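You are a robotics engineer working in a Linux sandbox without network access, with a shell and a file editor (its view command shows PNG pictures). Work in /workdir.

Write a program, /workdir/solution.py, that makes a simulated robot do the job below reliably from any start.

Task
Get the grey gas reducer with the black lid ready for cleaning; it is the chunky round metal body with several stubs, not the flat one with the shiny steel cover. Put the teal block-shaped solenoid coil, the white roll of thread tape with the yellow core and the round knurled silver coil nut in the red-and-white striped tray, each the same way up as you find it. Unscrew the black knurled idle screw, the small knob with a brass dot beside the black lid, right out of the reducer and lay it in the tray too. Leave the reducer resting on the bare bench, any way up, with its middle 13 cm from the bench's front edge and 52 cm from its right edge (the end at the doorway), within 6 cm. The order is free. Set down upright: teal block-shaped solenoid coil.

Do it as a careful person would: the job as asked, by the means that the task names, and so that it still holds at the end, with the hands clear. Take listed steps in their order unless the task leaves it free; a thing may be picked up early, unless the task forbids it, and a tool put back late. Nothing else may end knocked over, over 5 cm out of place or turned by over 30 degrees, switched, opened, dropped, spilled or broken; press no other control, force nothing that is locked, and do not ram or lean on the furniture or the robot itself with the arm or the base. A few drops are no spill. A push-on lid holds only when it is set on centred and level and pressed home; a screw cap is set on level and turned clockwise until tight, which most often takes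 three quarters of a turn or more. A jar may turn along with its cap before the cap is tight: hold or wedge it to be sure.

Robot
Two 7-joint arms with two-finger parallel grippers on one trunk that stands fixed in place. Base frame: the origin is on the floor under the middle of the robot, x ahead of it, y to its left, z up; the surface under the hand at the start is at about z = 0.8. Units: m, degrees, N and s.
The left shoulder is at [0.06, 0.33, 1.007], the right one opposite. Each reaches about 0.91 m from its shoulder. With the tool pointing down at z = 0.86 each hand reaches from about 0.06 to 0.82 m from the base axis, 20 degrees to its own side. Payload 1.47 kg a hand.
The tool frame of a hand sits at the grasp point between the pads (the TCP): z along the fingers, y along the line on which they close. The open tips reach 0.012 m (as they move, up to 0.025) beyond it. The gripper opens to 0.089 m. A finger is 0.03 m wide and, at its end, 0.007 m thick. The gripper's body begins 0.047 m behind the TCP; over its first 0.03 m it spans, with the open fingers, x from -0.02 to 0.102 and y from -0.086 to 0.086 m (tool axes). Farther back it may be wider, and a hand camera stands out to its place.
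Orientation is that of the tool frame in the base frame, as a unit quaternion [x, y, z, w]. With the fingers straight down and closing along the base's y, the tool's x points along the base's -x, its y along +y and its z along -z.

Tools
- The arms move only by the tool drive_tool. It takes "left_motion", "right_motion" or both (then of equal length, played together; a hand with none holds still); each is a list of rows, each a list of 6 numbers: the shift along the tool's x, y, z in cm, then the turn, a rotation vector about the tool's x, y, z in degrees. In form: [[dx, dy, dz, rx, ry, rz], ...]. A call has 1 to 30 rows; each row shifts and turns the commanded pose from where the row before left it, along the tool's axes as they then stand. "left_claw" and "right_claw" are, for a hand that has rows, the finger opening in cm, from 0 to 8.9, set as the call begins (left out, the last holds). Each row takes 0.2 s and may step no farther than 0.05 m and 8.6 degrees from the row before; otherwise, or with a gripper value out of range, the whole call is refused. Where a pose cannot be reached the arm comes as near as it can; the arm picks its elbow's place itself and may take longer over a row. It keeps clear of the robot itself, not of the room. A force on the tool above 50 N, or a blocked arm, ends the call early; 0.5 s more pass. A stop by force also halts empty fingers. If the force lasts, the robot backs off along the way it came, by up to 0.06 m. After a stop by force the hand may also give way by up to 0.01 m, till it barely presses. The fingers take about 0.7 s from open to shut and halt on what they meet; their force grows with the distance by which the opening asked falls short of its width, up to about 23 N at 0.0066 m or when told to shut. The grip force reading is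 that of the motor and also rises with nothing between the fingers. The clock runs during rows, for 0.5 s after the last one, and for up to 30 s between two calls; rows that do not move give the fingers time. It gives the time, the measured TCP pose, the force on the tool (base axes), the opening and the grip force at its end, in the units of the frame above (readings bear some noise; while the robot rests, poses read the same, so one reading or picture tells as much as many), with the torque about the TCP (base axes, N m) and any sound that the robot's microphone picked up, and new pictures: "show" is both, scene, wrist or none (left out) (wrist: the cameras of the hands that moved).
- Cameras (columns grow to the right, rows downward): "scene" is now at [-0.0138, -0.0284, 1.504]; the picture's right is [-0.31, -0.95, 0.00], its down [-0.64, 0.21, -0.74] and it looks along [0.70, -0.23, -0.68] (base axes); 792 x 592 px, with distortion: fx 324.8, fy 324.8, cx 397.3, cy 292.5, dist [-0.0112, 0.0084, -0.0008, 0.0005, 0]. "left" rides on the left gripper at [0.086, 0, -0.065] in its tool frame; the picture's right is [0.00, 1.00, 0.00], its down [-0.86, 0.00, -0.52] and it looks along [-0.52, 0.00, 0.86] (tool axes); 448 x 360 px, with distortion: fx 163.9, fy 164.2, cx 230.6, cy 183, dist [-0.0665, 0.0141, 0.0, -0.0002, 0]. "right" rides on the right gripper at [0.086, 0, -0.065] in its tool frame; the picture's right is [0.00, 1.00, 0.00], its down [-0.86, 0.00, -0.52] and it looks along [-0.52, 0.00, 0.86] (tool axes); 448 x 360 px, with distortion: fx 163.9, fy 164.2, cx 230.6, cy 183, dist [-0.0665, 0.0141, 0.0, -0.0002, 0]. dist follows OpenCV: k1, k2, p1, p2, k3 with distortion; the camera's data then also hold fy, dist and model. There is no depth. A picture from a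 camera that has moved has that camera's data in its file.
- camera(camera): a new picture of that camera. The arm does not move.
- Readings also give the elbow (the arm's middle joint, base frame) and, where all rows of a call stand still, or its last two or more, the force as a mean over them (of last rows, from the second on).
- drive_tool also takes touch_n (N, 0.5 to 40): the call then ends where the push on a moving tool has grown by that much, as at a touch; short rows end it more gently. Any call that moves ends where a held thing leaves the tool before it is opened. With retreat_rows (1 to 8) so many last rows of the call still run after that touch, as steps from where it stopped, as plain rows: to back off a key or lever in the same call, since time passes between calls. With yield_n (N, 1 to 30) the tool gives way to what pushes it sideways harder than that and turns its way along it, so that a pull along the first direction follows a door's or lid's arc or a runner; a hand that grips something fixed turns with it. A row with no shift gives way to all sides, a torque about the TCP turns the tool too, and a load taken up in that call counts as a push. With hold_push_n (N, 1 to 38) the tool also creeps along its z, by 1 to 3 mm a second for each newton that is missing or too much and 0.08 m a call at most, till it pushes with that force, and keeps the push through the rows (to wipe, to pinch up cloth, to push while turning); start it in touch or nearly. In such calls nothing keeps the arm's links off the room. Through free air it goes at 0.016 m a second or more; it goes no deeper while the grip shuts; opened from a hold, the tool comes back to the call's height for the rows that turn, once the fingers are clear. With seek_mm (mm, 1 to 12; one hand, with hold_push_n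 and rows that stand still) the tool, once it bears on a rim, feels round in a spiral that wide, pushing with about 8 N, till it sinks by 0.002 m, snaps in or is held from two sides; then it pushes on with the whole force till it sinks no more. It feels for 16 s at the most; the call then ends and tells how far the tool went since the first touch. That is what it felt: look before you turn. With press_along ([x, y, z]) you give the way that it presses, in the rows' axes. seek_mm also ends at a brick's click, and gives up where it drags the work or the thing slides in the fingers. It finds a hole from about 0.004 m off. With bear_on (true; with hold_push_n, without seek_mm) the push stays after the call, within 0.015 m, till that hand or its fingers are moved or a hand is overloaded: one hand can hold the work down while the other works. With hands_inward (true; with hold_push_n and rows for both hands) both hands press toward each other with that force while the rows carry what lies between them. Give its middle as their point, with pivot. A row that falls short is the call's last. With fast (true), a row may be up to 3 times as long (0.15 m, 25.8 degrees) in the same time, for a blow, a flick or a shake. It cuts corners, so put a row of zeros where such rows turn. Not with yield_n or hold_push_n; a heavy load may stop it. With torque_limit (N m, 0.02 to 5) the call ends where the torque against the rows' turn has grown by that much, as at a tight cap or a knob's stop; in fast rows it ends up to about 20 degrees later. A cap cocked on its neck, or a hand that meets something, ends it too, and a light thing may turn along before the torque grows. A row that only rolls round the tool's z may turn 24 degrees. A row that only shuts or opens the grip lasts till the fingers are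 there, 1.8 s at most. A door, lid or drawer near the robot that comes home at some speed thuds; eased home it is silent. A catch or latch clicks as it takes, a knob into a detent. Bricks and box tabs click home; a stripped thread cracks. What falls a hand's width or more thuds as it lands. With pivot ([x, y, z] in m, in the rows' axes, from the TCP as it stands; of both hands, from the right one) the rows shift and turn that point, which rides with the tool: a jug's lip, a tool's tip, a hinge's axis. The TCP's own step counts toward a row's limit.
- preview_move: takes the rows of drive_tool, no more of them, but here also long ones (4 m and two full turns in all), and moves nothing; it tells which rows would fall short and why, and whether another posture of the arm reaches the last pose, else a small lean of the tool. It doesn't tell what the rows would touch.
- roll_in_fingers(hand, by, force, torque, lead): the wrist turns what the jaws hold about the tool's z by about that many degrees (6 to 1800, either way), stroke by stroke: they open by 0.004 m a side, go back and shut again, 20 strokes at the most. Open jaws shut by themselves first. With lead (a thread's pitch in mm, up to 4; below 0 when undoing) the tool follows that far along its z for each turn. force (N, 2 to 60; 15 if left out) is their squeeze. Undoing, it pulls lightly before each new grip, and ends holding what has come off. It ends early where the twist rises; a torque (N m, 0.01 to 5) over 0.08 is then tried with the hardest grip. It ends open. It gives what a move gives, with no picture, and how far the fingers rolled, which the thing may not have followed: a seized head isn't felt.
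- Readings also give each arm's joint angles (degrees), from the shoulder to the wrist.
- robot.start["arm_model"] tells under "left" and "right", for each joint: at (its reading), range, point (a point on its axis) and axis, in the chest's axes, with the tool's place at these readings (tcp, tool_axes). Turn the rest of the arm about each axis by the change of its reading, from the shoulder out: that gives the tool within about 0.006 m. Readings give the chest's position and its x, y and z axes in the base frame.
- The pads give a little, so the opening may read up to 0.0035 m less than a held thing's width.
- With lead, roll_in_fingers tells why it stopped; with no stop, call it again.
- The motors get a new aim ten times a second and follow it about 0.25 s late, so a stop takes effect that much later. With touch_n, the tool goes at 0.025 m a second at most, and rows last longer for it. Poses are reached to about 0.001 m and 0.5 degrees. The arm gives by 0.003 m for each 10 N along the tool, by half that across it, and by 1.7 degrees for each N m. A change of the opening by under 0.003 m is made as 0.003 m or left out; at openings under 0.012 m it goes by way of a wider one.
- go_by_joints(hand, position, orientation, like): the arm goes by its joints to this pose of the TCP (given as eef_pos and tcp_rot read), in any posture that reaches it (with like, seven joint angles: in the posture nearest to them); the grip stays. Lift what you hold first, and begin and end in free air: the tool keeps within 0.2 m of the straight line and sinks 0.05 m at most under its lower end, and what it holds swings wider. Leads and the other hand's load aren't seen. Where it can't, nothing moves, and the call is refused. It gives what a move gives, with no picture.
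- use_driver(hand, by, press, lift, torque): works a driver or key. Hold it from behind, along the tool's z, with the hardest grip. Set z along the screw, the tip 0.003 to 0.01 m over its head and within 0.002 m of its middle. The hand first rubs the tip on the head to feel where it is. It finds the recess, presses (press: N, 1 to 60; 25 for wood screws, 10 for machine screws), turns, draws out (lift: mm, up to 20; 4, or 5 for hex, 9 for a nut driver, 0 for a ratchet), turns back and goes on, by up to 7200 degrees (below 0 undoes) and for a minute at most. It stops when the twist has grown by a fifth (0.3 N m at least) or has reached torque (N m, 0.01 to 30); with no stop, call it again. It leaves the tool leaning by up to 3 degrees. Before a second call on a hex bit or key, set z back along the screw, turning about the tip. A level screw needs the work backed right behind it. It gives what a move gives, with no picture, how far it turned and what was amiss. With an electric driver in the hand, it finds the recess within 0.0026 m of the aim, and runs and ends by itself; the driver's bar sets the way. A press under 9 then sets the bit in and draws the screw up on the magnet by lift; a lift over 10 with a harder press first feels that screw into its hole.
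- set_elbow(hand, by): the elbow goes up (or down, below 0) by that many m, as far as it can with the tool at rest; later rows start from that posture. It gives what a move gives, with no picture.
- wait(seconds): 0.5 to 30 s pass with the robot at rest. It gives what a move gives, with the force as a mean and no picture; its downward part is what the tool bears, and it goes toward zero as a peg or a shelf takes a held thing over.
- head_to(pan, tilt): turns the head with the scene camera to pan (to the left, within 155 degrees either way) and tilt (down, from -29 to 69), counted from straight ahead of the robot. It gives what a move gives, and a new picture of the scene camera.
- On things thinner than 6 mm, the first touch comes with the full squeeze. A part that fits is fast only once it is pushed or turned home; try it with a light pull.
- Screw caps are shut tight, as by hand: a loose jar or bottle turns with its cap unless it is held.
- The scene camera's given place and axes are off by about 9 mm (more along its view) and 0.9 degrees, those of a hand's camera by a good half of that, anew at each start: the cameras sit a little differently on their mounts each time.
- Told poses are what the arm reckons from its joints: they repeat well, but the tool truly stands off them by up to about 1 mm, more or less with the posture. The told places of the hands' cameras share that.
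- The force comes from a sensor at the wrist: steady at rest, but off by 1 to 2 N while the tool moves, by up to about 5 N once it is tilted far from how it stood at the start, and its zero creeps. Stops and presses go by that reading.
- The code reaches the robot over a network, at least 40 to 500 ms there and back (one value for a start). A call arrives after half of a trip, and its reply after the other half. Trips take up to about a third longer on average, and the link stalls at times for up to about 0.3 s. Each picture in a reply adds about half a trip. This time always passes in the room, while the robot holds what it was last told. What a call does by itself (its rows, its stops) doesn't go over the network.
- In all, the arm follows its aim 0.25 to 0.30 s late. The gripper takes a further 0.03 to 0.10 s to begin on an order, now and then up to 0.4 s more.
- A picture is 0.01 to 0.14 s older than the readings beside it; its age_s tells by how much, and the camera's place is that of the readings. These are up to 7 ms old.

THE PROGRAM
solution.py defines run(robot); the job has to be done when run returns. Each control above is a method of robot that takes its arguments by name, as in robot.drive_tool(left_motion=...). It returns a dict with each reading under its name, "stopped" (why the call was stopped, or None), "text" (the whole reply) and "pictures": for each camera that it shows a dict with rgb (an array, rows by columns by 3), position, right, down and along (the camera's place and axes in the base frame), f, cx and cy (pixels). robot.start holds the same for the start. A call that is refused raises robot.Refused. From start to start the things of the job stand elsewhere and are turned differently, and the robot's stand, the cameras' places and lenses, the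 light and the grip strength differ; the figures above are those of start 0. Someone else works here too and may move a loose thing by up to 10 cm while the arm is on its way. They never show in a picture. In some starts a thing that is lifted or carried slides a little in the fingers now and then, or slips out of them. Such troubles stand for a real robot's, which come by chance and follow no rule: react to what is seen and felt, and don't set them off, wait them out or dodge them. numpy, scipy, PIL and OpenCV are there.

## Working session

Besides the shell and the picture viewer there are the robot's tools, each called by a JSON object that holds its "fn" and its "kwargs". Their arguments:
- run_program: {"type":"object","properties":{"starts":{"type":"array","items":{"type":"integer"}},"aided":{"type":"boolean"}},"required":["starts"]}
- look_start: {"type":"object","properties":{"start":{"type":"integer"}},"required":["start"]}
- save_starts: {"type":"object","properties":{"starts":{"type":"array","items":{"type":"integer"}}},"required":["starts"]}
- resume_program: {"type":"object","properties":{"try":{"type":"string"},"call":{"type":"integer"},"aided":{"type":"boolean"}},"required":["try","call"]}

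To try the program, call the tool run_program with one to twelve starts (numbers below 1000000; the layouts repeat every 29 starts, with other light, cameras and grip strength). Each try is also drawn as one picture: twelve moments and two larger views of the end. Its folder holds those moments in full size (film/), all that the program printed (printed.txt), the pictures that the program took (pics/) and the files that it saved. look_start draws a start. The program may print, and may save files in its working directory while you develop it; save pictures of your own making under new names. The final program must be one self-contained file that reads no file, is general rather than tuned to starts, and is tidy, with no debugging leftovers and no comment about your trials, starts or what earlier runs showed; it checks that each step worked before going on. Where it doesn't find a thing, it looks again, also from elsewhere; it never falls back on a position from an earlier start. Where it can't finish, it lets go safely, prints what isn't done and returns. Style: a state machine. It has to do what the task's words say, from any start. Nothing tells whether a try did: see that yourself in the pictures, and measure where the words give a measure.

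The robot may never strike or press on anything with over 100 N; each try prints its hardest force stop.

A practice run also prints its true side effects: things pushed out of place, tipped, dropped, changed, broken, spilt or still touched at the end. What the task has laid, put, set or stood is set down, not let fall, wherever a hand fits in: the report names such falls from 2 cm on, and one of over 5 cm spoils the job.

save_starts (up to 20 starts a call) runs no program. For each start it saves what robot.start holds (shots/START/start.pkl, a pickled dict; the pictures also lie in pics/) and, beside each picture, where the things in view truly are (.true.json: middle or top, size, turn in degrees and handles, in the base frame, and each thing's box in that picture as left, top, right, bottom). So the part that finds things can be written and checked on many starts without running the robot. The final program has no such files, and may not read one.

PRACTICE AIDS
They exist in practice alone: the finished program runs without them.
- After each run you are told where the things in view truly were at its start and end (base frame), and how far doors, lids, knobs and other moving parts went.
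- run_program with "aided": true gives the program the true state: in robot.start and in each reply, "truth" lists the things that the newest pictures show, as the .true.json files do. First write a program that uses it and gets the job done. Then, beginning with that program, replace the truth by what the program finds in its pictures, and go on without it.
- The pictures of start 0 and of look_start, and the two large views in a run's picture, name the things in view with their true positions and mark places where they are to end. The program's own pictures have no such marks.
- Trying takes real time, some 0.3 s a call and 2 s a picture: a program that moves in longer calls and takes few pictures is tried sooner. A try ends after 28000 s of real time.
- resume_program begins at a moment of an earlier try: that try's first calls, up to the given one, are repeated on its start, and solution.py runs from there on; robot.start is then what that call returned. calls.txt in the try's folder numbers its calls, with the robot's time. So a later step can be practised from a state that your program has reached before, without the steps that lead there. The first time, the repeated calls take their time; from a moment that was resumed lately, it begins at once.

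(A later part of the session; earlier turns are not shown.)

View /workdir/shots/0/pics/000_scene.png

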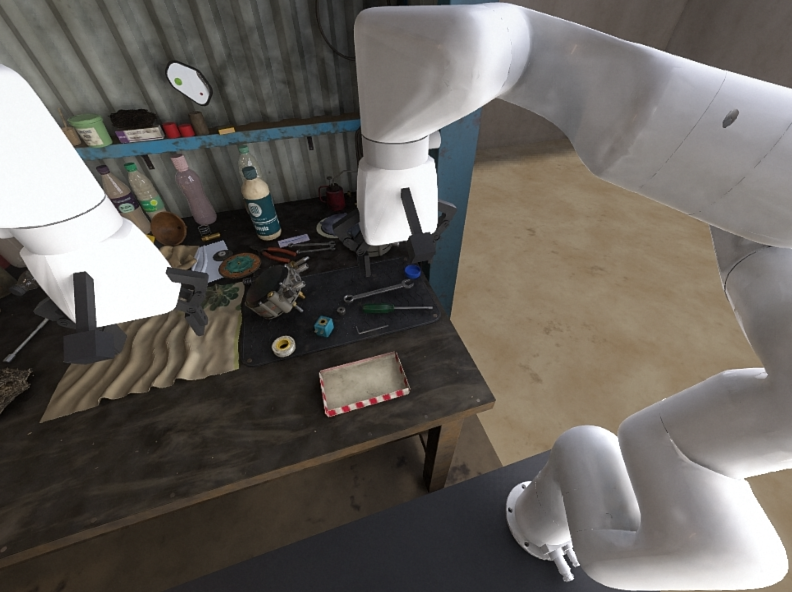

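```bash
cd /workdir; mkdir -p dev; cat > dev/tab.py <<'E'
import json,pickle
names={}
for s in range(40):
    th={}
    for c in ['scene','left','right']:
        for t in json.load(open(f'shots/{s}/pics/000_{c}.true.json'))['things']:
            k=t['name']+('_top' if 'top' in t else '')
            th[k]=t
    for k,t in th.items(): names.setdefault(k,[]).append((s,t))
for k,v in names.items():
    print(k)
    for s,t in v:
        print('  ',s,t.get('centre',t.get('top')),t['size'],t['yaw'],t.get('tilt'),t.get('foot_top_z'))
E
python3 dev/tab.py | awk '/^[a-z]/{print;next} {if($1<31)print}'
```

```text
teal solenoid coil
   0 [0.595, -0.002, 0.825] [0.036, 0.051, 0.04] -125.0 0 [0.805, 0.844]
   1 [0.645, -0.002, 0.825] [0.036, 0.051, 0.04] -125.0 0 [0.805, 0.844]
   2 [0.595, -0.052, 0.825] [0.036, 0.051, 0.04] -125.0 0 [0.805, 0.844]
   3 [0.645, -0.052, 0.825] [0.036, 0.051, 0.04] -125.0 0 [0.805, 0.844]
   4 [0.595, -0.052, 0.825] [0.036, 0.051, 0.04] -125.0 0 [0.805, 0.844]
   5 [0.595, -0.102, 0.825] [0.036, 0.051, 0.04] -125.0 0 [0.805, 0.844]
   6 [0.545, -0.102, 0.825] [0.036, 0.051, 0.04] -125.0 0 [0.805, 0.844]
   7 [0.595, -0.052, 0.825] [0.036, 0.051, 0.04] -125.0 0 [0.805, 0.844]
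   8 [0.595, -0.052, 0.825] [0.036, 0.051, 0.04] -125.0 0 [0.805, 0.844]
   9 [0.545, -0.052, 0.825] [0.036, 0.051, 0.04] -125.0 0 [0.805, 0.844]
   10 [0.645, -0.002, 0.825] [0.036, 0.051, 0.04] -125.0 0 [0.805, 0.844]
   11 [0.595, -0.052, 0.825] [0.036, 0.051, 0.04] -125.0 0 [0.805, 0.844]
   12 [0.595, -0.052, 0.825] [0.036, 0.051, 0.04] -125.0 0 [0.805, 0.844]
   13 [0.645, -0.052, 0.825] [0.036, 0.051, 0.04] -125.0 0 [0.805, 0.844]
   14 [0.595, -0.052, 0.825] [0.036, 0.051, 0.04] -125.0 0 [0.805, 0.844]
   15 [0.645, -0.052, 0.825] [0.036, 0.051, 0.04] -125.0 0 [0.805, 0.844]
   16 [0.595, -0.052, 0.825] [0.036, 0.051, 0.04] -125.0 0 [0.805, 0.844]
   17 [0.595, -0.002, 0.825] [0.036, 0.051, 0.04] -125.0 0 [0.805, 0.844]
   18 [0.545, -0.052, 0.825] [0.036, 0.051, 0.04] -125.0 0 [0.805, 0.844]
   19 [0.595, -0.052, 0.825] [0.036, 0.051, 0.04] -125.0 0 [0.805, 0.844]
   20 [0.595, -0.002, 0.825] [0.036, 0.051, 0.04] -125.0 0 [0.805, 0.844]
   21 [0.545, -0.052, 0.825] [0.036, 0.051, 0.04] -125.0 0 [0.805, 0.844]
   22 [0.595, -0.102, 0.825] [0.036, 0.051, 0.04] -125.0 0 [0.805, 0.844]
   23 [0.595, -0.002, 0.825] [0.036, 0.051, 0.04] -125.0 0 [0.805, 0.844]
   24 [0.595, -0.052, 0.825] [0.036, 0.051, 0.04] -125.0 0 [0.805, 0.844]
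   25 [0.595, -0.002, 0.825] [0.036, 0.051, 0.04] -125.0 0 [0.805, 0.844]
   26 [0.645, -0.002, 0.825] [0.036, 0.051, 0.04] -125.0 0 [0.805, 0.844]
   27 [0.595, -0.052, 0.825] [0.036, 0.051, 0.04] -125.0 0 [0.805, 0.844]
   28 [0.595, -0.052, 0.825] [0.036, 0.051, 0.04] -125.0 0 [0.805, 0.844]
   29 [0.595, -0.002, 0.825] [0.036, 0.051, 0.04] -125.0 0 [0.805, 0.844]
   30 [0.645, -0.002, 0.825] [0.036, 0.051, 0.04] -125.0 0 [0.805, 0.844]
striped card tray_top
   0 [0.41, -0.07, 0.802] [0.17, 0.09] -90.0 None None
   1 [0.46, -0.07, 0.802] [0.17, 0.09] -90.0 None None
   2 [0.41, -0.12, 0.802] [0.17, 0.09] -90.0 None None
   3 [0.46, -0.12, 0.802] [0.17, 0.09] -90.0 None None
   4 [0.41, -0.12, 0.802] [0.17, 0.09] -90.0 None None
   5 [0.41, -0.17, 0.802] [0.17, 0.09] -90.0 None None
   6 [0.36, -0.17, 0.802] [0.17, 0.09] -90.0 None None
   7 [0.41, -0.12, 0.802] [0.17, 0.09] -90.0 None None
   8 [0.41, -0.12, 0.802] [0.17, 0.09] -90.0 None None
   9 [0.36, -0.12, 0.802] [0.17, 0.09] -90.0 None None
   10 [0.46, -0.07, 0.802] [0.17, 0.09] -90.0 None None
   11 [0.41, -0.12, 0.802] [0.17, 0.09] -90.0 None None
   12 [0.41, -0.12, 0.802] [0.17, 0.09] -90.0 None None
   13 [0.46, -0.12, 0.802] [0.17, 0.09] -90.0 None None
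   14 [0.41, -0.12, 0.802] [0.17, 0.09] -90.0 None None
   15 [0.46, -0.12, 0.802] [0.17, 0.09] -90.0 None None
   16 [0.41, -0.12, 0.802] [0.17, 0.09] -90.0 None None
   17 [0.41, -0.07, 0.802] [0.17, 0.09] -90.0 None None
   18 [0.36, -0.12, 0.802] [0.17, 0.09] -90.0 None None
   19 [0.41, -0.12, 0.802] [0.17, 0.09] -90.0 None None
   20 [0.41, -0.07, 0.802] [0.17, 0.09] -90.0 None None
   21 [0.36, -0.12, 0.802] [0.17, 0.09] -90.0 None None
   22 [0.41, -0.17, 0.802] [0.17, 0.09] -90.0 None None
   23 [0.41, -0.07, 0.802] [0.17, 0.09] -90.0 None None
   24 [0.41, -0.12, 0.802] [0.17, 0.09] -90.0 None None
   25 [0.41, -0.07, 0.802] [0.17, 0.09] -90.0 None None
   26 [0.46, -0.07, 0.802] [0.17, 0.09] -90.0 None None
   27 [0.41, -0.12, 0.802] [0.17, 0.09] -90.0 None None
   28 [0.41, -0.12, 0.802] [0.17, 0.09] -90.0 None None
   29 [0.41, -0.07, 0.802] [0.17, 0.09] -90.0 None None
   30 [0.46, -0.07, 0.802] [0.17, 0.09] -90.0 None None
thread tape spool
   0 [0.575, 0.105, 0.813] [0.056, 0.053, 0.016] -152.0 0 [0.805, 0.821]
   1 [0.62, 0.134, 0.813] [0.056, 0.053, 0.016] -114.0 0 [0.805, 0.821]
   2 [0.572, 0.027, 0.813] [0.056, 0.053, 0.016] 75.0 0 [0.805, 0.821]
   3 [0.627, 0.063, 0.813] [0.056, 0.053, 0.016] 78.0 0 [0.805, 0.821]
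   4 [0.567, 0.086, 0.813] [0.056, 0.053, 0.016] 172.0 0 [0.805, 0.821]
   5 [0.571, 0.049, 0.813] [0.056, 0.053, 0.016] -84.0 0 [0.805, 0.821]
   6 [0.524, 0.076, 0.813] [0.056, 0.053, 0.016] 95.0 0 [0.805, 0.821]
   7 [0.57, 0.122, 0.813] [0.056, 0.053, 0.016] -63.0 0 [0.805, 0.821]
   8 [0.57, 0.055, 0.813] [0.056, 0.053, 0.016] -15.0 0 [0.805, 0.821]
   9 [0.531, 0.036, 0.813] [0.056, 0.053, 0.016] 76.0 0 [0.805, 0.821]
   10 [0.623, 0.074, 0.813] [0.056, 0.053, 0.016] -2.0 0 [0.805, 0.821]
   11 [0.577, 0.097, 0.813] [0.056, 0.053, 0.016] -81.0 0 [0.805, 0.821]
   12 [0.569, 0.051, 0.813] [0.056, 0.053, 0.016] -171.0 0 [0.805, 0.821]
   13 [0.625, 0.119, 0.813] [0.056, 0.053, 0.016] -147.0 0 [0.805, 0.821]
   14 [0.581, 0.056, 0.813] [0.056, 0.053, 0.016] -87.0 0 [0.805, 0.821]
   15 [0.63, 0.095, 0.813] [0.056, 0.053, 0.016] -179.0 0 [0.805, 0.821]
   16 [0.572, 0.047, 0.813] [0.056, 0.053, 0.016] 176.0 0 [0.805, 0.821]
   17 [0.572, 0.121, 0.813] [0.056, 0.053, 0.016] 12.0 0 [0.805, 0.821]
   18 [0.529, 0.044, 0.813] [0.056, 0.053, 0.016] -4.0 0 [0.805, 0.821]
   19 [0.569, 0.07, 0.813] [0.056, 0.053, 0.016] -73.0 0 [0.805, 0.821]
   20 [0.579, 0.087, 0.813] [0.056, 0.053, 0.016] 108.0 0 [0.805, 0.821]
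   21 [0.521, 0.037, 0.813] [0.056, 0.053, 0.016] 155.0 0 [0.805, 0.821]
   22 [0.575, -0.031, 0.813] [0.056, 0.053, 0.016] 177.0 0 [0.805, 0.821]
   23 [0.568, 0.103, 0.813] [0.056, 0.053, 0.016] 108.0 0 [0.805, 0.821]
   24 [0.579, 0.042, 0.813] [0.056, 0.053, 0.016] -177.0 0 [0.805, 0.821]
   25 [0.571, 0.171, 0.813] [0.056, 0.053, 0.016] 116.0 0 [0.805, 0.821]
   26 [0.626, 0.142, 0.813] [0.056, 0.053, 0.016] 171.0 0 [0.805, 0.821]
   27 [0.569, 0.125, 0.813] [0.056, 0.053, 0.016] 106.0 0 [0.805, 0.821]
   28 [0.582, 0.117, 0.813] [0.056, 0.053, 0.016] -180.0 0 [0.805, 0.821]
   29 [0.575, 0.105, 0.813] [0.056, 0.053, 0.016] -152.0 0 [0.805, 0.821]
   30 [0.62, 0.134, 0.813] [0.056, 0.053, 0.016] -114.0 0 [0.805, 0.821]
knurled coil nut
   0 [0.655, -0.06, 0.811] [0.022, 0.019, 0.013] -90.0 0 [0.805, 0.818]
   1 [0.705, -0.06, 0.811] [0.022, 0.019, 0.013] -90.0 0 [0.805, 0.818]
   2 [0.655, -0.11, 0.811] [0.022, 0.019, 0.013] -90.0 0 [0.805, 0.818]
   3 [0.705, -0.11, 0.811] [0.022, 0.019, 0.013] -90.0 0 [0.805, 0.818]
   4 [0.655, -0.11, 0.811] [0.022, 0.019, 0.013] -90.0 0 [0.805, 0.818]
   5 [0.655, -0.16, 0.811] [0.022, 0.019, 0.013] -90.0 0 [0.805, 0.818]
   6 [0.605, -0.16, 0.811] [0.022, 0.019, 0.013] -90.0 0 [0.805, 0.818]
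   7 [0.655, -0.11, 0.811] [0.022, 0.019, 0.013] -90.0 0 [0.805, 0.818]
   8 [0.655, -0.11, 0.811] [0.022, 0.019, 0.013] -90.0 0 [0.805, 0.818]
   9 [0.605, -0.11, 0.811] [0.022, 0.019, 0.013] -90.0 0 [0.805, 0.818]
   10 [0.705, -0.06, 0.811] [0.022, 0.019, 0.013] -90.0 0 [0.805, 0.818]
   11 [0.655, -0.11, 0.811] [0.022, 0.019, 0.013] -90.0 0 [0.805, 0.818]
   12 [0.655, -0.11, 0.811] [0.022, 0.019, 0.013] -90.0 0 [0.805, 0.818]
   13 [0.705, -0.11, 0.811] [0.022, 0.019, 0.013] -90.0 0 [0.805, 0.818]
   14 [0.655, -0.11, 0.811] [0.022, 0.019, 0.013] -90.0 0 [0.805, 0.818]
   15 [0.705, -0.11, 0.811] [0.022, 0.019, 0.013] -90.0 0 [0.805, 0.818]
   16 [0.655, -0.11, 0.811] [0.022, 0.019, 0.013] -90.0 0 [0.805, 0.818]
   17 [0.655, -0.06, 0.811] [0.022, 0.019, 0.013] -90.0 0 [0.805, 0.818]
   18 [0.605, -0.11, 0.811] [0.022, 0.019, 0.013] -90.0 0 [0.805, 0.818]
   19 [0.655, -0.11, 0.811] [0.022, 0.019, 0.013] -90.0 0 [0.805, 0.818]
   20 [0.655, -0.06, 0.811] [0.022, 0.019, 0.013] -90.0 0 [0.805, 0.818]
   21 [0.605, -0.11, 0.811] [0.022, 0.019, 0.013] -90.0 0 [0.805, 0.818]
   22 [0.655, -0.16, 0.811] [0.022, 0.019, 0.013] -90.0 0 [0.805, 0.818]
   23 [0.655, -0.06, 0.811] [0.022, 0.019, 0.013] -90.0 0 [0.805, 0.818]
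   24 [0.655, -0.11, 0.811] [0.022, 0.019, 0.013] -90.0 0 [0.805, 0.818]
   25 [0.655, -0.06, 0.811] [0.022, 0.019, 0.013] -90.0 0 [0.805, 0.818]
   26 [0.705, -0.06, 0.811] [0.022, 0.019, 0.013] -90.0 0 [0.805, 0.818]
   27 [0.655, -0.11, 0.811] [0.022, 0.019, 0.013] -90.0 0 [0.805, 0.818]
   28 [0.655, -0.11, 0.811] [0.022, 0.019, 0.013] -90.0 0 [0.805, 0.818]
   29 [0.655, -0.06, 0.811] [0.022, 0.019, 0.013] -90.0 0 [0.805, 0.818]
   30 [0.705, -0.06, 0.811] [0.022, 0.019, 0.013] -90.0 0 [0.805, 0.818]
black-lidded gas reducer
   0 [0.733, 0.082, 0.857] [0.171, 0.127, 0.188] 168.0 61 [0.756, 0.959]
   1 [0.783, 0.082, 0.857] [0.171, 0.127, 0.188] 168.0 61 [0.756, 0.959]
   2 [0.733, 0.032, 0.857] [0.171, 0.127, 0.188] 168.0 61 [0.756, 0.959]
   3 [0.783, 0.032, 0.857] [0.171, 0.127, 0.188] 168.0 61 [0.756, 0.959]
   4 [0.733, 0.032, 0.857] [0.171, 0.127, 0.188] 168.0 61 [0.756, 0.959]
   5 [0.733, -0.018, 0.857] [0.171, 0.127, 0.188] 168.0 61 [0.756, 0.959]
   6 [0.683, -0.018, 0.857] [0.171, 0.127, 0.188] 168.0 61 [0.756, 0.959]
   7 [0.733, 0.032, 0.857] [0.171, 0.127, 0.188] 168.0 61 [0.756, 0.959]
   8 [0.733, 0.032, 0.857] [0.171, 0.127, 0.188] 168.0 61 [0.756, 0.959]
   9 [0.683, 0.032, 0.857] [0.171, 0.127, 0.188] 168.0 61 [0.756, 0.959]
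   10 [0.783, 0.082, 0.857] [0.171, 0.127, 0.188] 168.0 61 [0.756, 0.959]
   11 [0.733, 0.032, 0.857] [0.171, 0.127, 0.188] 168.0 61 [0.756, 0.959]
   12 [0.733, 0.032, 0.857] [0.171, 0.127, 0.188] 168.0 61 [0.756, 0.959]
   13 [0.783, 0.032, 0.857] [0.171, 0.127, 0.188] 168.0 61 [0.756, 0.959]
   14 [0.733, 0.032, 0.857] [0.171, 0.127, 0.188] 168.0 61 [0.756, 0.959]
   15 [0.783, 0.032, 0.857] [0.171, 0.127, 0.188] 168.0 61 [0.756, 0.959]
   16 [0.733, 0.032, 0.857] [0.171, 0.127, 0.188] 168.0 61 [0.756, 0.959]
   17 [0.733, 0.083, 0.857] [0.171, 0.127, 0.188] 168.0 61 [0.756, 0.959]
   18 [0.683, 0.032, 0.857] [0.171, 0.127, 0.188] 168.0 61 [0.756, 0.959]
   19 [0.733, 0.032, 0.857] [0.171, 0.127, 0.188] 168.0 61 [0.756, 0.959]
   20 [0.733, 0.083, 0.857] [0.171, 0.127, 0.188] 168.0 61 [0.756, 0.959]
   21 [0.683, 0.033, 0.857] [0.171, 0.127, 0.188] 168.0 61 [0.756, 0.959]
   22 [0.733, -0.018, 0.857] [0.171, 0.127, 0.188] 168.0 61 [0.756, 0.959]
   23 [0.733, 0.082, 0.857] [0.171, 0.127, 0.188] 168.0 61 [0.756, 0.959]
   24 [0.733, 0.032, 0.857] [0.171, 0.127, 0.188] 168.0 61 [0.756, 0.959]
   25 [0.733, 0.082, 0.857] [0.171, 0.127, 0.188] 168.0 61 [0.756, 0.959]
   26 [0.783, 0.082, 0.857] [0.171, 0.127, 0.188] 168.0 61 [0.756, 0.959]
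   27 [0.733, 0.032, 0.857] [0.171, 0.127, 0.188] 168.0 61 [0.756, 0.959]
   28 [0.733, 0.032, 0.857] [0.171, 0.127, 0.188] 168.0 61 [0.756, 0.959]
   29 [0.733, 0.082, 0.857] [0.171, 0.127, 0.188] 168.0 61 [0.756, 0.959]
   30 [0.783, 0.082, 0.857] [0.171, 0.127, 0.188] 168.0 61 [0.756, 0.959]
bench front strip_top
   0 [0.41, 0.28, 0.8] [1.16, 0.25] -90.0 None None
   1 [0.46, 0.28, 0.8] [1.16, 0.25] -90.0 None None
   2 [0.41, 0.23, 0.8] [1.16, 0.25] -90.0 None None
   3 [0.46, 0.23, 0.8] [1.16, 0.25] -90.0 None None
   4 [0.41, 0.23, 0.8] [1.16, 0.25] -90.0 None None
   5 [0.41, 0.18, 0.8] [1.16, 0.25] -90.0 None None
   6 [0.36, 0.18, 0.8] [1.16, 0.25] -90.0 None None
   7 [0.41, 0.23, 0.8] [1.16, 0.25] -90.0 None None
   8 [0.41, 0.23, 0.8] [1.16, 0.25] -90.0 None None
   9 [0.36, 0.23, 0.8] [1.16, 0.25] -90.0 None None
   10 [0.46, 0.28, 0.8] [1.16, 0.25] -90.0 None None
   11 [0.41, 0.23, 0.8] [1.16, 0.25] -90.0 None None
   12 [0.41, 0.23, 0.8] [1.16, 0.25] -90.0 None None
   13 [0.46, 0.23, 0.8] [1.16, 0.25] -90.0 None None
   14 [0.41, 0.23, 0.8] [1.16, 0.25] -90.0 None None
   15 [0.46, 0.23, 0.8] [1.16, 0.25] -90.0 None None
   16 [0.41, 0.23, 0.8] [1.16, 0.25] -90.0 None None
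   17 [0.41, 0.28, 0.8] [1.16, 0.25] -90.0 None None
   18 [0.36, 0.23, 0.8] [1.16, 0.25] -90.0 None None
   19 [0.41, 0.23, 0.8] [1.16, 0.25] -90.0 None None
   20 [0.41, 0.28, 0.8] [1.16, 0.25] -90.0 None None
   21 [0.36, 0.23, 0.8] [1.16, 0.25] -90.0 None None
   22 [0.41, 0.18, 0.8] [1.16, 0.25] -90.0 None None
   23 [0.41, 0.28, 0.8] [1.16, 0.25] -90.0 None None
   24 [0.41, 0.23, 0.8] [1.16, 0.25] -90.0 None None
   25 [0.41, 0.28, 0.8] [1.16, 0.25] -90.0 None None
   26 [0.46, 0.28, 0.8] [1.16, 0.25] -90.0 None None
   27 [0.41, 0.23, 0.8] [1.16, 0.25] -90.0 None None
   28 [0.41, 0.23, 0.8] [1.16, 0.25] -90.0 None None
   29 [0.41, 0.28, 0.8] [1.16, 0.25] -90.0 None None
   30 [0.46, 0.28, 0.8] [1.16, 0.25] -90.0 None None
striped card tray
   0 [0.41, -0.07, 0.81] [0.188, 0.108, 0.021] -90.0 0 [0.8, 0.821]
   1 [0.46, -0.07, 0.81] [0.188, 0.108, 0.021] -90.0 0 [0.8, 0.821]
   2 [0.41, -0.12, 0.81] [0.188, 0.108, 0.021] -90.0 0 [0.8, 0.821]
   3 [0.46, -0.12, 0.81] [0.188, 0.108, 0.021] -90.0 0 [0.8, 0.821]
   4 [0.41, -0.12, 0.81] [0.188, 0.108, 0.021] -90.0 0 [0.8, 0.821]
   5 [0.41, -0.17, 0.81] [0.188, 0.108, 0.021] -90.0 0 [0.8, 0.821]
   6 [0.36, -0.17, 0.81] [0.188, 0.108, 0.021] -90.0 0 [0.8, 0.821]
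   7 [0.41, -0.12, 0.81] [0.188, 0.108, 0.021] -90.0 0 [0.8, 0.821]
   8 [0.41, -0.12, 0.81] [0.188, 0.108, 0.021] -90.0 0 [0.8, 0.821]
   9 [0.36, -0.12, 0.81] [0.188, 0.108, 0.021] -90.0 0 [0.8, 0.821]
   10 [0.46, -0.07, 0.81] [0.188, 0.108, 0.021] -90.0 0 [0.8, 0.821]
   11 [0.41, -0.12, 0.81] [0.188, 0.108, 0.021] -90.0 0 [0.8, 0.821]
   12 [0.41, -0.12, 0.81] [0.188, 0.108, 0.021] -90.0 0 [0.8, 0.821]
   13 [0.46, -0.12, 0.81] [0.188, 0.108, 0.021] -90.0 0 [0.8, 0.821]
   14 [0.41, -0.12, 0.81] [0.188, 0.108, 0.021] -90.0 0 [0.8, 0.821]
   15 [0.46, -0.12, 0.81] [0.188, 0.108, 0.021] -90.0 0 [0.8, 0.821]
   16 [0.41, -0.12, 0.81] [0.188, 0.108, 0.021] -90.0 0 [0.8, 0.821]
   17 [0.41, -0.07, 0.81] [0.188, 0.108, 0.021] -90.0 0 [0.8, 0.821]
   18 [0.36, -0.12, 0.81] [0.188, 0.108, 0.021] -90.0 0 [0.8, 0.821]
   19 [0.41, -0.12, 0.81] [0.188, 0.108, 0.021] -90.0 0 [0.8, 0.821]
   20 [0.41, -0.07, 0.81] [0.188, 0.108, 0.021] -90.0 0 [0.8, 0.821]
   21 [0.36, -0.12, 0.81] [0.188, 0.108, 0.021] -90.0 0 [0.8, 0.821]
   22 [0.41, -0.17, 0.81] [0.188, 0.108, 0.021] -90.0 0 [0.8, 0.821]
   23 [0.41, -0.07, 0.81] [0.188, 0.108, 0.021] -90.0 0 [0.8, 0.821]
   24 [0.41, -0.12, 0.81] [0.188, 0.108, 0.021] -90.0 0 [0.8, 0.821]
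   25 [0.41, -0.07, 0.81] [0.188, 0.108, 0.021] -90.0 0 [0.8, 0.821]
   26 [0.46, -0.07, 0.81] [0.188, 0.108, 0.021] -90.0 0 [0.8, 0.821]
   27 [0.41, -0.12, 0.81] [0.188, 0.108, 0.021] -90.0 0 [0.8, 0.821]
   28 [0.41, -0.12, 0.81] [0.188, 0.108, 0.021] -90.0 0 [0.8, 0.821]
   29 [0.41, -0.07, 0.81] [0.188, 0.108, 0.021] -90.0 0 [0.8, 0.821]
   30 [0.46, -0.07, 0.81] [0.188, 0.108, 0.021] -90.0 0 [0.8, 0.821]
black knurled idle screw
   0 [0.657, 0.069, 0.912] [0.019, 0.018, 0.032] 168.0 61 [0.896, 0.928]
   2 [0.657, 0.019, 0.912] [0.019, 0.018, 0.032] 168.0 61 [0.896, 0.928]
   3 [0.707, 0.019, 0.912] [0.019, 0.018, 0.032] 168.0 61 [0.896, 0.928]
   4 [0.657, 0.019, 0.912] [0.019, 0.018, 0.032] 168.0 61 [0.896, 0.928]
   5 [0.657, -0.031, 0.912] [0.019, 0.018, 0.032] 168.0 61 [0.896, 0.928]
   6 [0.607, -0.031, 0.912] [0.019, 0.018, 0.032] 168.0 61 [0.896, 0.928]
   7 [0.657, 0.019, 0.912] [0.019, 0.018, 0.032] 168.0 61 [0.896, 0.928]
   8 [0.657, 0.019, 0.912] [0.019, 0.018, 0.032] 168.0 61 [0.896, 0.928]
   9 [0.607, 0.019, 0.912] [0.019, 0.018, 0.032] 168.0 61 [0.896, 0.928]
   10 [0.707, 0.069, 0.912] [0.019, 0.018, 0.032] 168.0 61 [0.896, 0.928]
   11 [0.657, 0.019, 0.912] [0.019, 0.018, 0.032] 168.0 61 [0.896, 0.928]
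   12 [0.657, 0.019, 0.912] [0.019, 0.018, 0.032] 168.0 61 [0.896, 0.928]
   13 [0.707, 0.019, 0.912] [0.019, 0.018, 0.032] 168.0 61 [0.896, 0.928]
   14 [0.657, 0.019, 0.912] [0.019, 0.018, 0.032] 168.0 61 [0.896, 0.928]
   15 [0.707, 0.019, 0.912] [0.019, 0.018, 0.032] 168.0 61 [0.896, 0.928]
   16 [0.657, 0.019, 0.912] [0.019, 0.018, 0.032] 168.0 61 [0.896, 0.928]
   17 [0.657, 0.07, 0.912] [0.019, 0.018, 0.032] 168.0 61 [0.896, 0.928]
   18 [0.607, 0.019, 0.912] [0.019, 0.018, 0.032] 168.0 61 [0.896, 0.928]
   19 [0.657, 0.019, 0.912] [0.019, 0.018, 0.032] 168.0 61 [0.896, 0.928]
   20 [0.657, 0.07, 0.912] [0.019, 0.018, 0.032] 168.0 61 [0.896, 0.928]
   21 [0.607, 0.02, 0.912] [0.019, 0.018, 0.032] 168.0 61 [0.896, 0.928]
   22 [0.657, -0.031, 0.912] [0.019, 0.018, 0.032] 168.0 61 [0.896, 0.928]
   23 [0.657, 0.069, 0.912] [0.019, 0.018, 0.032] 168.0 61 [0.896, 0.928]
   24 [0.657, 0.019, 0.912] [0.019, 0.018, 0.032] 168.0 61 [0.896, 0.928]
   25 [0.657, 0.069, 0.912] [0.019, 0.018, 0.032] 168.0 61 [0.896, 0.928]
   27 [0.657, 0.019, 0.912] [0.019, 0.018, 0.032] 168.0 61 [0.896, 0.928]
   28 [0.657, 0.019, 0.912] [0.019, 0.018, 0.032] 168.0 61 [0.896, 0.928]
   29 [0.657, 0.069, 0.912] [0.019, 0.018, 0.032] 168.0 61 [0.896, 0.928]
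   30 [0.707, 0.069, 0.912] [0.019, 0.018, 0.032] 168.0 61 [0.896, 0.928]
hex key
   0 [0.575, -0.131, 0.807] [0.087, 0.028, 0.004] -88.0 0 [0.805, 0.809]
   1 [0.625, -0.131, 0.807] [0.087, 0.028, 0.004] -88.0 0 [0.805, 0.809]
   2 [0.575, -0.181, 0.807] [0.087, 0.028, 0.004] -88.0 0 [0.805, 0.809]
   3 [0.625, -0.181, 0.807] [0.087, 0.028, 0.004] -88.0 0 [0.805, 0.809]
   4 [0.575, -0.181, 0.807] [0.087, 0.028, 0.004] -88.0 0 [0.805, 0.809]
   5 [0.575, -0.231, 0.807] [0.087, 0.028, 0.004] -88.0 0 [0.805, 0.809]
   6 [0.525, -0.231, 0.807] [0.087, 0.028, 0.004] -88.0 0 [0.805, 0.809]
   7 [0.575, -0.181, 0.807] [0.087, 0.028, 0.004] -88.0 0 [0.805, 0.809]
   8 [0.575, -0.181, 0.807] [0.087, 0.028, 0.004] -88.0 0 [0.805, 0.809]
   9 [0.525, -0.181, 0.807] [0.087, 0.028, 0.004] -88.0 0 [0.805, 0.809]
   10 [0.625, -0.131, 0.807] [0.087, 0.028, 0.004] -88.0 0 [0.805, 0.809]
   11 [0.575, -0.181, 0.807] [0.087, 0.028, 0.004] -88.0 0 [0.805, 0.809]
   12 [0.575, -0.181, 0.807] [0.087, 0.028, 0.004] -88.0 0 [0.805, 0.809]
   13 [0.625, -0.181, 0.807] [0.087, 0.028, 0.004] -88.0 0 [0.805, 0.809]
   14 [0.575, -0.181, 0.807] [0.087, 0.028, 0.004] -88.0 0 [0.805, 0.809]
   15 [0.625, -0.181, 0.807] [0.087, 0.028, 0.004] -88.0 0 [0.805, 0.809]
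   16 [0.575, -0.181, 0.807] [0.087, 0.028, 0.004] -88.0 0 [0.805, 0.809]
   17 [0.575, -0.131, 0.807] [0.087, 0.028, 0.004] -88.0 0 [0.805, 0.809]
   18 [0.525, -0.181, 0.807] [0.087, 0.028, 0.004] -88.0 0 [0.805, 0.809]
   19 [0.575, -0.181, 0.807] [0.087, 0.028, 0.004] -88.0 0 [0.805, 0.809]
   20 [0.575, -0.131, 0.807] [0.087, 0.028, 0.004] -88.0 0 [0.805, 0.809]
   21 [0.525, -0.181, 0.807] [0.087, 0.028, 0.004] -88.0 0 [0.805, 0.809]
   22 [0.575, -0.231, 0.807] [0.087, 0.028, 0.004] -88.0 0 [0.805, 0.809]
   23 [0.575, -0.131, 0.807] [0.087, 0.028, 0.004] -88.0 0 [0.805, 0.809]
   24 [0.575, -0.181, 0.807] [0.087, 0.028, 0.004] -88.0 0 [0.805, 0.809]
   25 [0.575, -0.131, 0.807] [0.087, 0.028, 0.004] -88.0 0 [0.805, 0.809]
   26 [0.625, -0.131, 0.807] [0.087, 0.028, 0.004] -88.0 0 [0.805, 0.809]
   27 [0.575, -0.181, 0.807] [0.087, 0.028, 0.004] -88.0 0 [0.805, 0.809]
   28 [0.575, -0.181, 0.807] [0.087, 0.028, 0.004] -88.0 0 [0.805, 0.809]
   29 [0.575, -0.131, 0.807] [0.087, 0.028, 0.004] -88.0 0 [0.805, 0.809]
   30 [0.625, -0.131, 0.807] [0.087, 0.028, 0.004] -88.0 0 [0.805, 0.809]
green screwdriver
   1 [0.662, -0.216, 0.817] [0.201, 0.024, 0.028] -107.0 30 [0.799, 0.835]
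   2 [0.612, -0.266, 0.817] [0.201, 0.024, 0.028] -107.0 30 [0.799, 0.835]
   4 [0.612, -0.266, 0.817] [0.201, 0.024, 0.028] -107.0 30 [0.799, 0.835]
   5 [0.612, -0.316, 0.817] [0.201, 0.024, 0.028] -107.0 30 [0.799, 0.835]
   6 [0.562, -0.316, 0.817] [0.201, 0.024, 0.028] -107.0 30 [0.799, 0.835]
   7 [0.612, -0.266, 0.817] [0.201, 0.024, 0.028] -107.0 30 [0.799, 0.835]
   8 [0.612, -0.266, 0.817] [0.201, 0.024, 0.028] -107.0 30 [0.799, 0.835]
   9 [0.562, -0.266, 0.817] [0.201, 0.024, 0.028] -107.0 30 [0.799, 0.835]
   10 [0.662, -0.216, 0.817] [0.201, 0.024, 0.028] -107.0 30 [0.799, 0.835]
   11 [0.612, -0.266, 0.817] [0.201, 0.024, 0.028] -107.0 30 [0.799, 0.835]
   13 [0.662, -0.266, 0.817] [0.201, 0.024, 0.028] -107.0 30 [0.799, 0.835]
   15 [0.662, -0.266, 0.817] [0.201, 0.024, 0.028] -107.0 30 [0.799, 0.835]
   17 [0.612, -0.216, 0.817] [0.201, 0.024, 0.028] -107.0 30 [0.799, 0.835]
   18 [0.562, -0.266, 0.817] [0.201, 0.024, 0.028] -107.0 30 [0.799, 0.835]
   21 [0.562, -0.266, 0.817] [0.201, 0.024, 0.028] -107.0 30 [0.799, 0.835]
   22 [0.612, -0.316, 0.817] [0.201, 0.024, 0.028] -107.0 30 [0.799, 0.835]
   23 [0.612, -0.216, 0.817] [0.201, 0.024, 0.028] -107.0 30 [0.799, 0.835]
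   24 [0.612, -0.266, 0.817] [0.201, 0.024, 0.028] -107.0 30 [0.799, 0.835]
   25 [0.612, -0.216, 0.817] [0.201, 0.024, 0.028] -107.0 30 [0.799, 0.835]
   29 [0.612, -0.216, 0.817] [0.201, 0.024, 0.028] -107.0 30 [0.799, 0.835]
19 mm spanner
   4 [0.705, -0.238, 0.809] [0.225, 0.037, 0.008] -87.0 0 [0.805, 0.813]
   6 [0.655, -0.288, 0.809] [0.225, 0.037, 0.008] -87.0 0 [0.805, 0.813]
   9 [0.655, -0.238, 0.809] [0.225, 0.037, 0.008] -87.0 0 [0.805, 0.813]
   21 [0.655, -0.237, 0.809] [0.225, 0.037, 0.008] -87.0 0 [0.805, 0.813]
   23 [0.705, -0.188, 0.809] [0.225, 0.037, 0.008] -87.0 0 [0.805, 0.813]
```

```bash
cd /workdir; python3 -c "
import cv2,numpy as np
ims=[cv2.imread(f'shots/{s}/pics/000_scene.png') for s in range(1,7)]
cv2.imwrite('dev/m.png',np.vstack([np.hstack(ims[i:i+2]) for i in (0,2,4)]))
im=cv2.imread('shots/0/pics/000_scene.png')[220:430,220:460]
cv2.imwrite('dev/z.png',cv2.resize(im,None,fx=5,fy=5,interpolation=cv2.INTER_CUBIC))
"
```

```text
(no output)
```

View /workdir/dev/m.png

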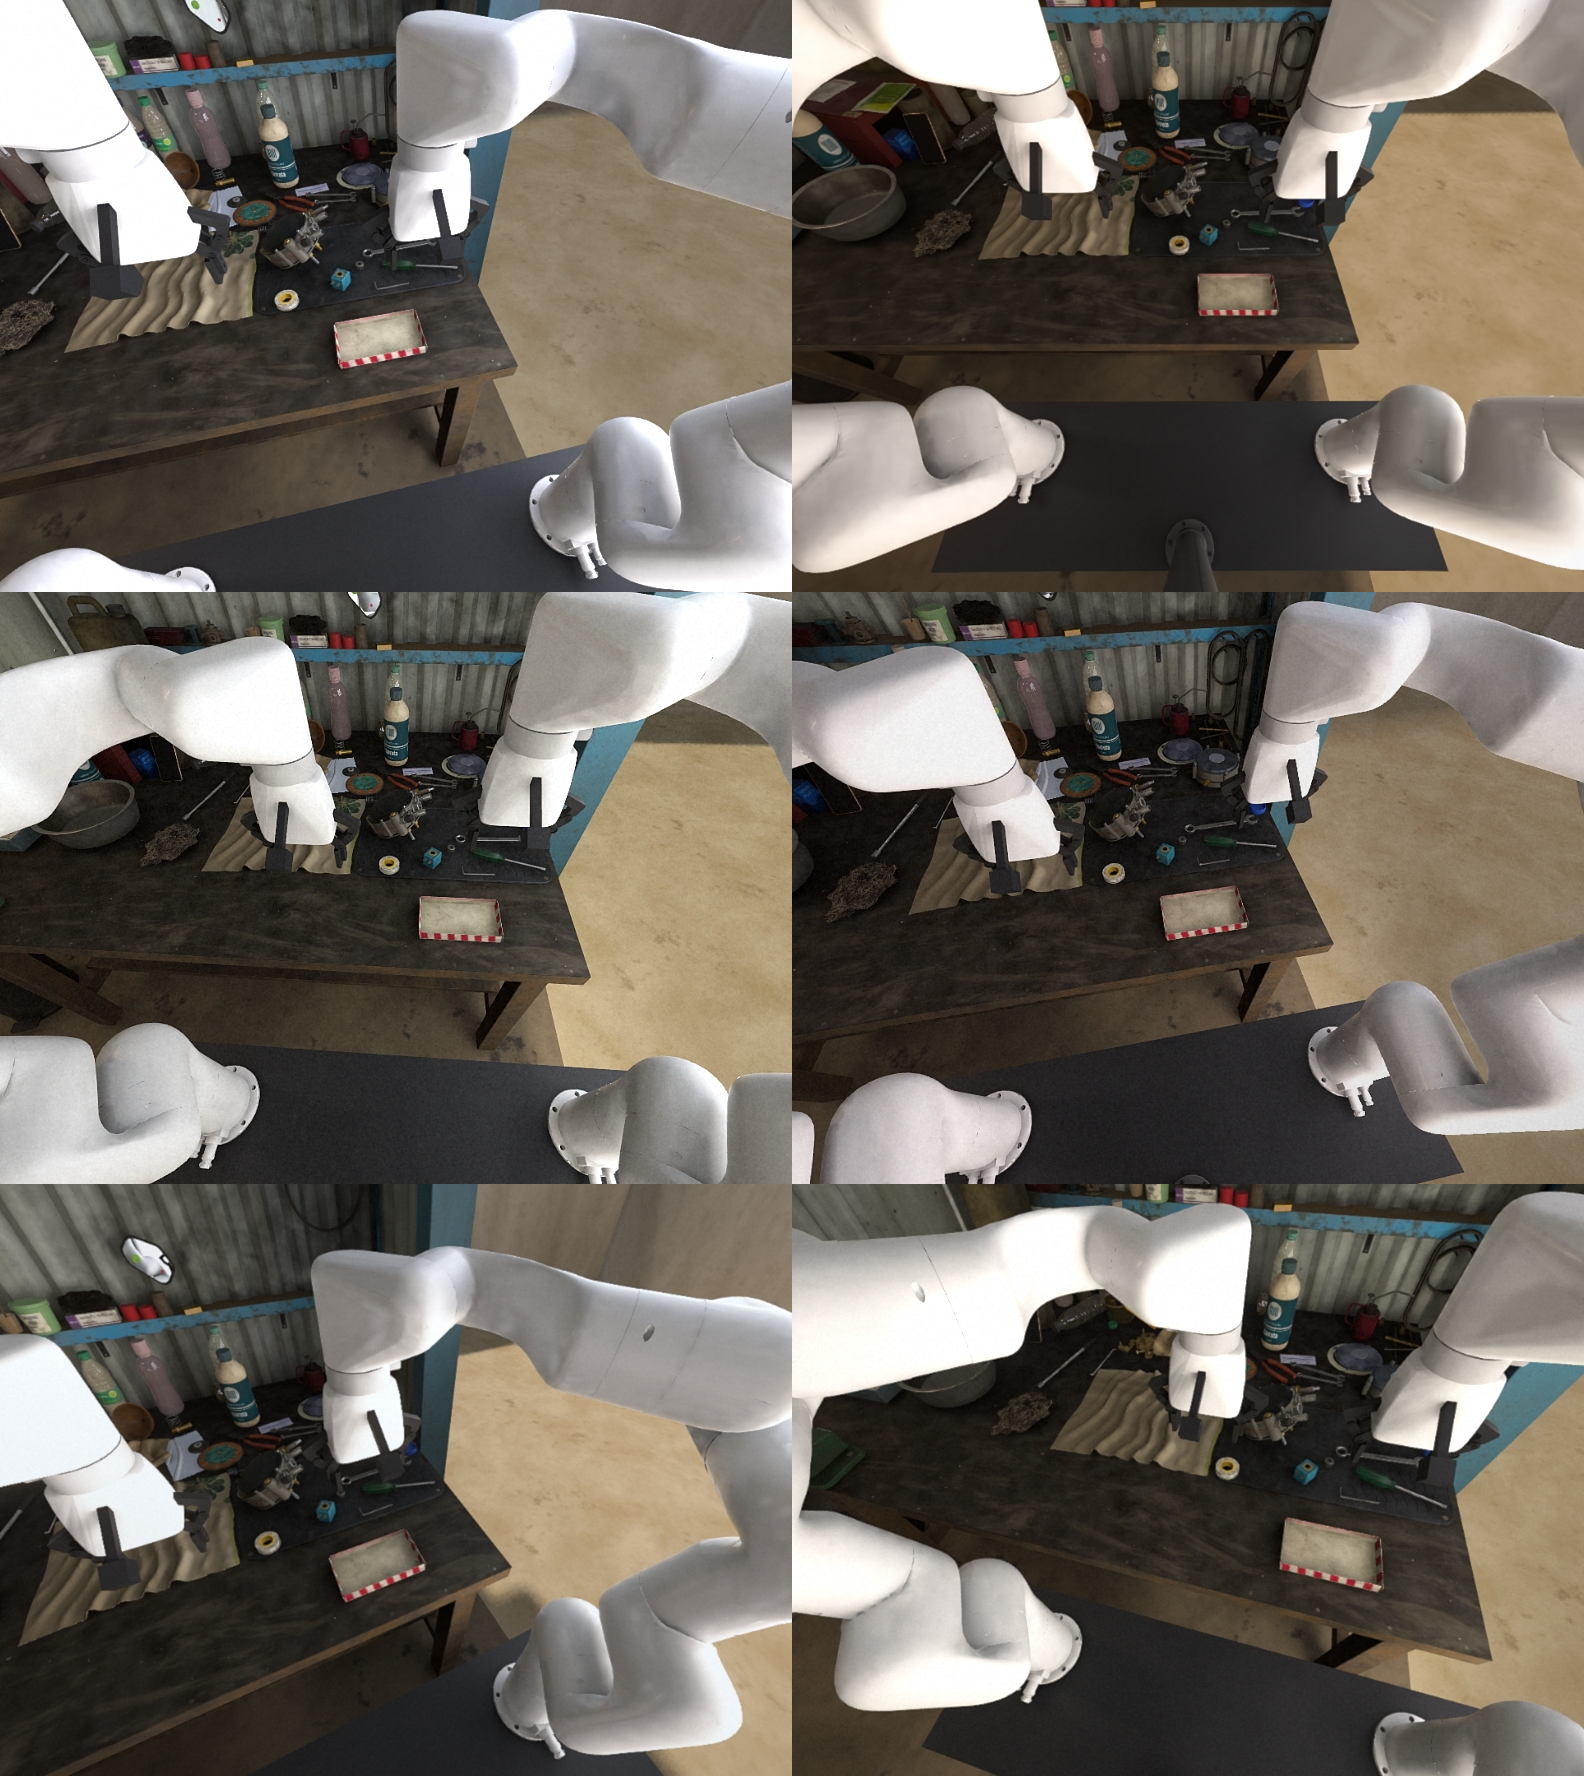

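View /workdir/dev/z.png

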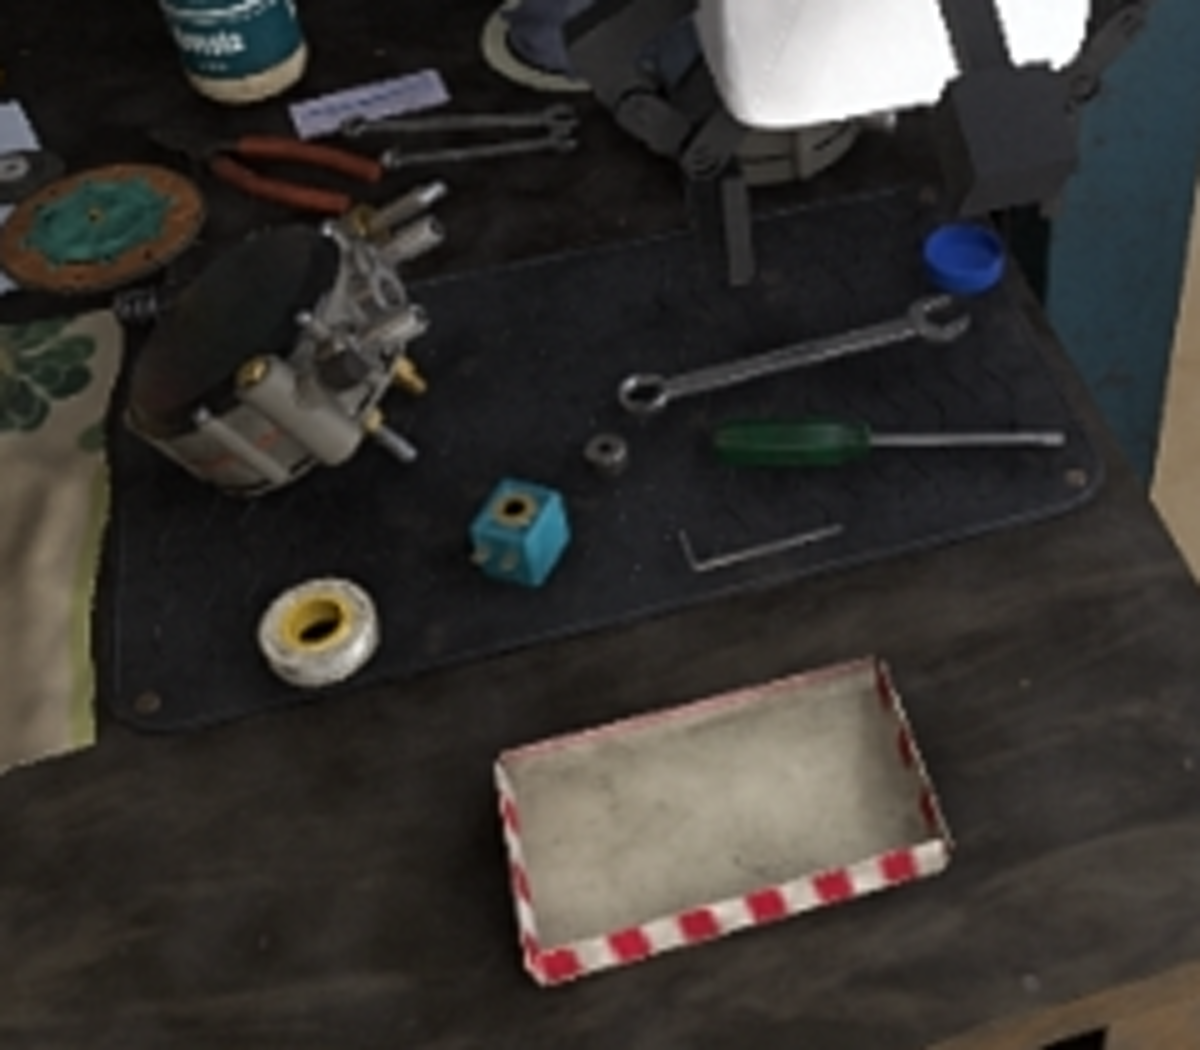

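```bash
cd /workdir; cat > dev/base.py <<'E'
import numpy as np, cv2, pickle, json
from scipy.spatial.transform import Rotation as Rot

def unit(v):
    v=np.asarray(v,float); return v/np.linalg.norm(v)

def frame(z, x):
    z=unit(z); x=np.asarray(x,float); x=unit(x-z*(x@z)); return np.column_stack([x,np.cross(z,x),z])

CAM_POS=np.array([0.086,0,-0.065]); CAM_AL=unit([-0.518,0,0.855]); CAM_DOWN=unit([-0.855,0,-0.518])
def look_pose(target, cam, up_hint):
    """tool pose so that camera at cam looks at target; up_hint ~ direction of tool x"""
    al=unit(np.asarray(target)-cam)
    F=frame(al,up_hint); T=frame(CAM_AL,[1,0,0])
    R=F@T.T
    return np.asarray(cam)-R@CAM_POS,R

class Bot:
    def __init__(s,robot):
        s.r=robot; s.last=robot.start
    def pose(s,h):
        return np.array(s.last[h+'_eef_pos']),Rot.from_quat(s.last[h+'_tcp_rot']).as_matrix()
    def rows(s,p0,R0,p1,R1,step=0.04,ang=7.5,n=None):
        rv=Rot.from_matrix(R0.T@R1).as_rotvec()
        n=n or max(1,int(np.ceil(max(np.linalg.norm(p1-p0)/step,np.degrees(np.linalg.norm(rv))/ang))))
        out=[];R=R0
        for i in range(n):
            out.append(list(R.T@(p1-p0)/n*100)+list(np.degrees(rv/n)))
            R=R@Rot.from_rotvec(rv/n).as_matrix()
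        return out
    def go(s,h,p,R=None,claw=None,step=0.04,ang=7.5,**kw):
        p0,R0=s.pose(h); p=np.array(p,float)
        R=R0 if R is None else R
        rows=s.rows(p0,R0,p,R,step,ang)
        while rows:
            a={h+'_motion':rows[:30]}; rows=rows[30:]
            if claw is not None: a[h+'_claw']=claw
            s.last=s.r.drive_tool(**a,**kw)
            if s.last['stopped']: print('stopped',s.last['stopped']); break
        p1,R1=s.pose(h)
        print('go',h,np.round(p,3),'err',np.round((p1-p)*1000,1),round(np.degrees(Rot.from_matrix(R1.T@R).magnitude()),2),'F',s.last[h+'_force'],'T',s.last[h+'_torque'],'open',s.last[h+'_opening'],s.last[h+'_grip_force'],'J',s.last[h+'_joint angles'])
        return s.last
    def claw(s,h,c,n=1):
        s.last=s.r.drive_tool(**{h+'_motion':[[0]*6]*n,h+'_claw':c})
        print('claw',h,c,'F',s.last[h+'_force'],'T',s.last[h+'_torque'],'open',s.last[h+'_opening'],s.last[h+'_grip_force'])
        return s.last
    def pic(s,c):
        r=s.r.camera(camera=c)
        return r['pictures'][c]
E
cat > dev/e1.py <<'E'
def run(robot):
    b=Bot(robot)
    print(robot.start.keys()); print(robot.start['truth'])
    C=np.array([0.67,0.02,0.86])
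    C=np.array([0.672,0.02,0.87])
    th={t['name']:t for t in robot.start['truth']} if isinstance(robot.start['truth'],list) else None
    C=np.array([0.675,0.025,0.87])
    b.go('left',[0.3,0.45,1.15])
    h='right'
    for az,el,d in [(180,85,0.24),(180,60,0.22),(180,40,0.22),(180,28,0.2),(215,60,0.22),(215,35,0.22),(250,60,0.22),(250,35,0.22),(280,50,0.22),(280,30,0.22)]:
        a,e=np.radians([az,el]); v=np.array([np.cos(a)*np.cos(e),np.sin(a)*np.cos(e),np.sin(e)])
        p,R=look_pose(C,C+d*v,[np.cos(a)*np.sin(e),np.sin(a)*np.sin(e),-np.cos(e)])
        b.go(h,p,R); b.pic(h)
    b.go(h,[0.35,-0.4,1.15],frame([0,0,-1],[-1,0,0]))
    h='left'
    for az,el,d in [(150,80,0.24),(150,55,0.22),(150,35,0.22),(110,60,0.22),(110,35,0.22),(80,50,0.22)]:
        a,e=np.radians([az,el]); v=np.array([np.cos(a)*np.cos(e),np.sin(a)*np.cos(e),np.sin(e)])
        p,R=look_pose(C,C+d*v,[np.cos(a)*np.sin(e),np.sin(a)*np.sin(e),-np.cos(e)])
        b.go(h,p,R); b.pic(h)
    b.pic('scene')
E
cat dev/base.py dev/e1.py > solution.py
python3 - <<'E'
exec(open('/workdir/dev/base.py').read())
C=np.array([0.675,0.025,0.87])
for az,el,d in [(180,85,0.24),(180,60,0.22),(180,40,0.22),(180,28,0.2)]:
    a,e=np.radians([az,el]); v=np.array([np.cos(a)*np.cos(e),np.sin(a)*np.cos(e),np.sin(e)])
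    p,R=look_pose(C,C+d*v,[np.cos(a)*np.sin(e),np.sin(a)*np.sin(e),-np.cos(e)])
    print(p,C+d*v,R[:,2])
E
```

```text
[0.70253301 0.025      1.0127874 ] [0.65408262 0.025      1.10908673] [-4.41654475e-01  5.08519586e-17 -8.97185223e-01]
[0.64960882 0.025      0.99372478] [0.565      0.025      1.06052559] [-2.11080309e-02  1.00399433e-18 -9.99777201e-01]
[0.60882373 0.025      0.97757897] [0.50647022 0.025      1.01141327] [ 3.22108881e-01 -4.01379344e-17 -9.46702630e-01]
[0.60556186 0.025      0.95207986] [0.49841048 0.025      0.96389431] [ 5.11900573e-01 -5.92288678e-17 -8.59044704e-01]
```

```bash
cd /workdir; sed -i 's/(180,28,0.2)/(180,28,0.25)/; s/,35,0.22)/,35,0.25)/g; s/(280,30,0.22)/(280,32,0.25)/; s/(180,40,0.22)/(180,42,0.24)/' dev/e1.py; cat dev/base.py dev/e1.py > solution.py
```

```text
(no output)
```

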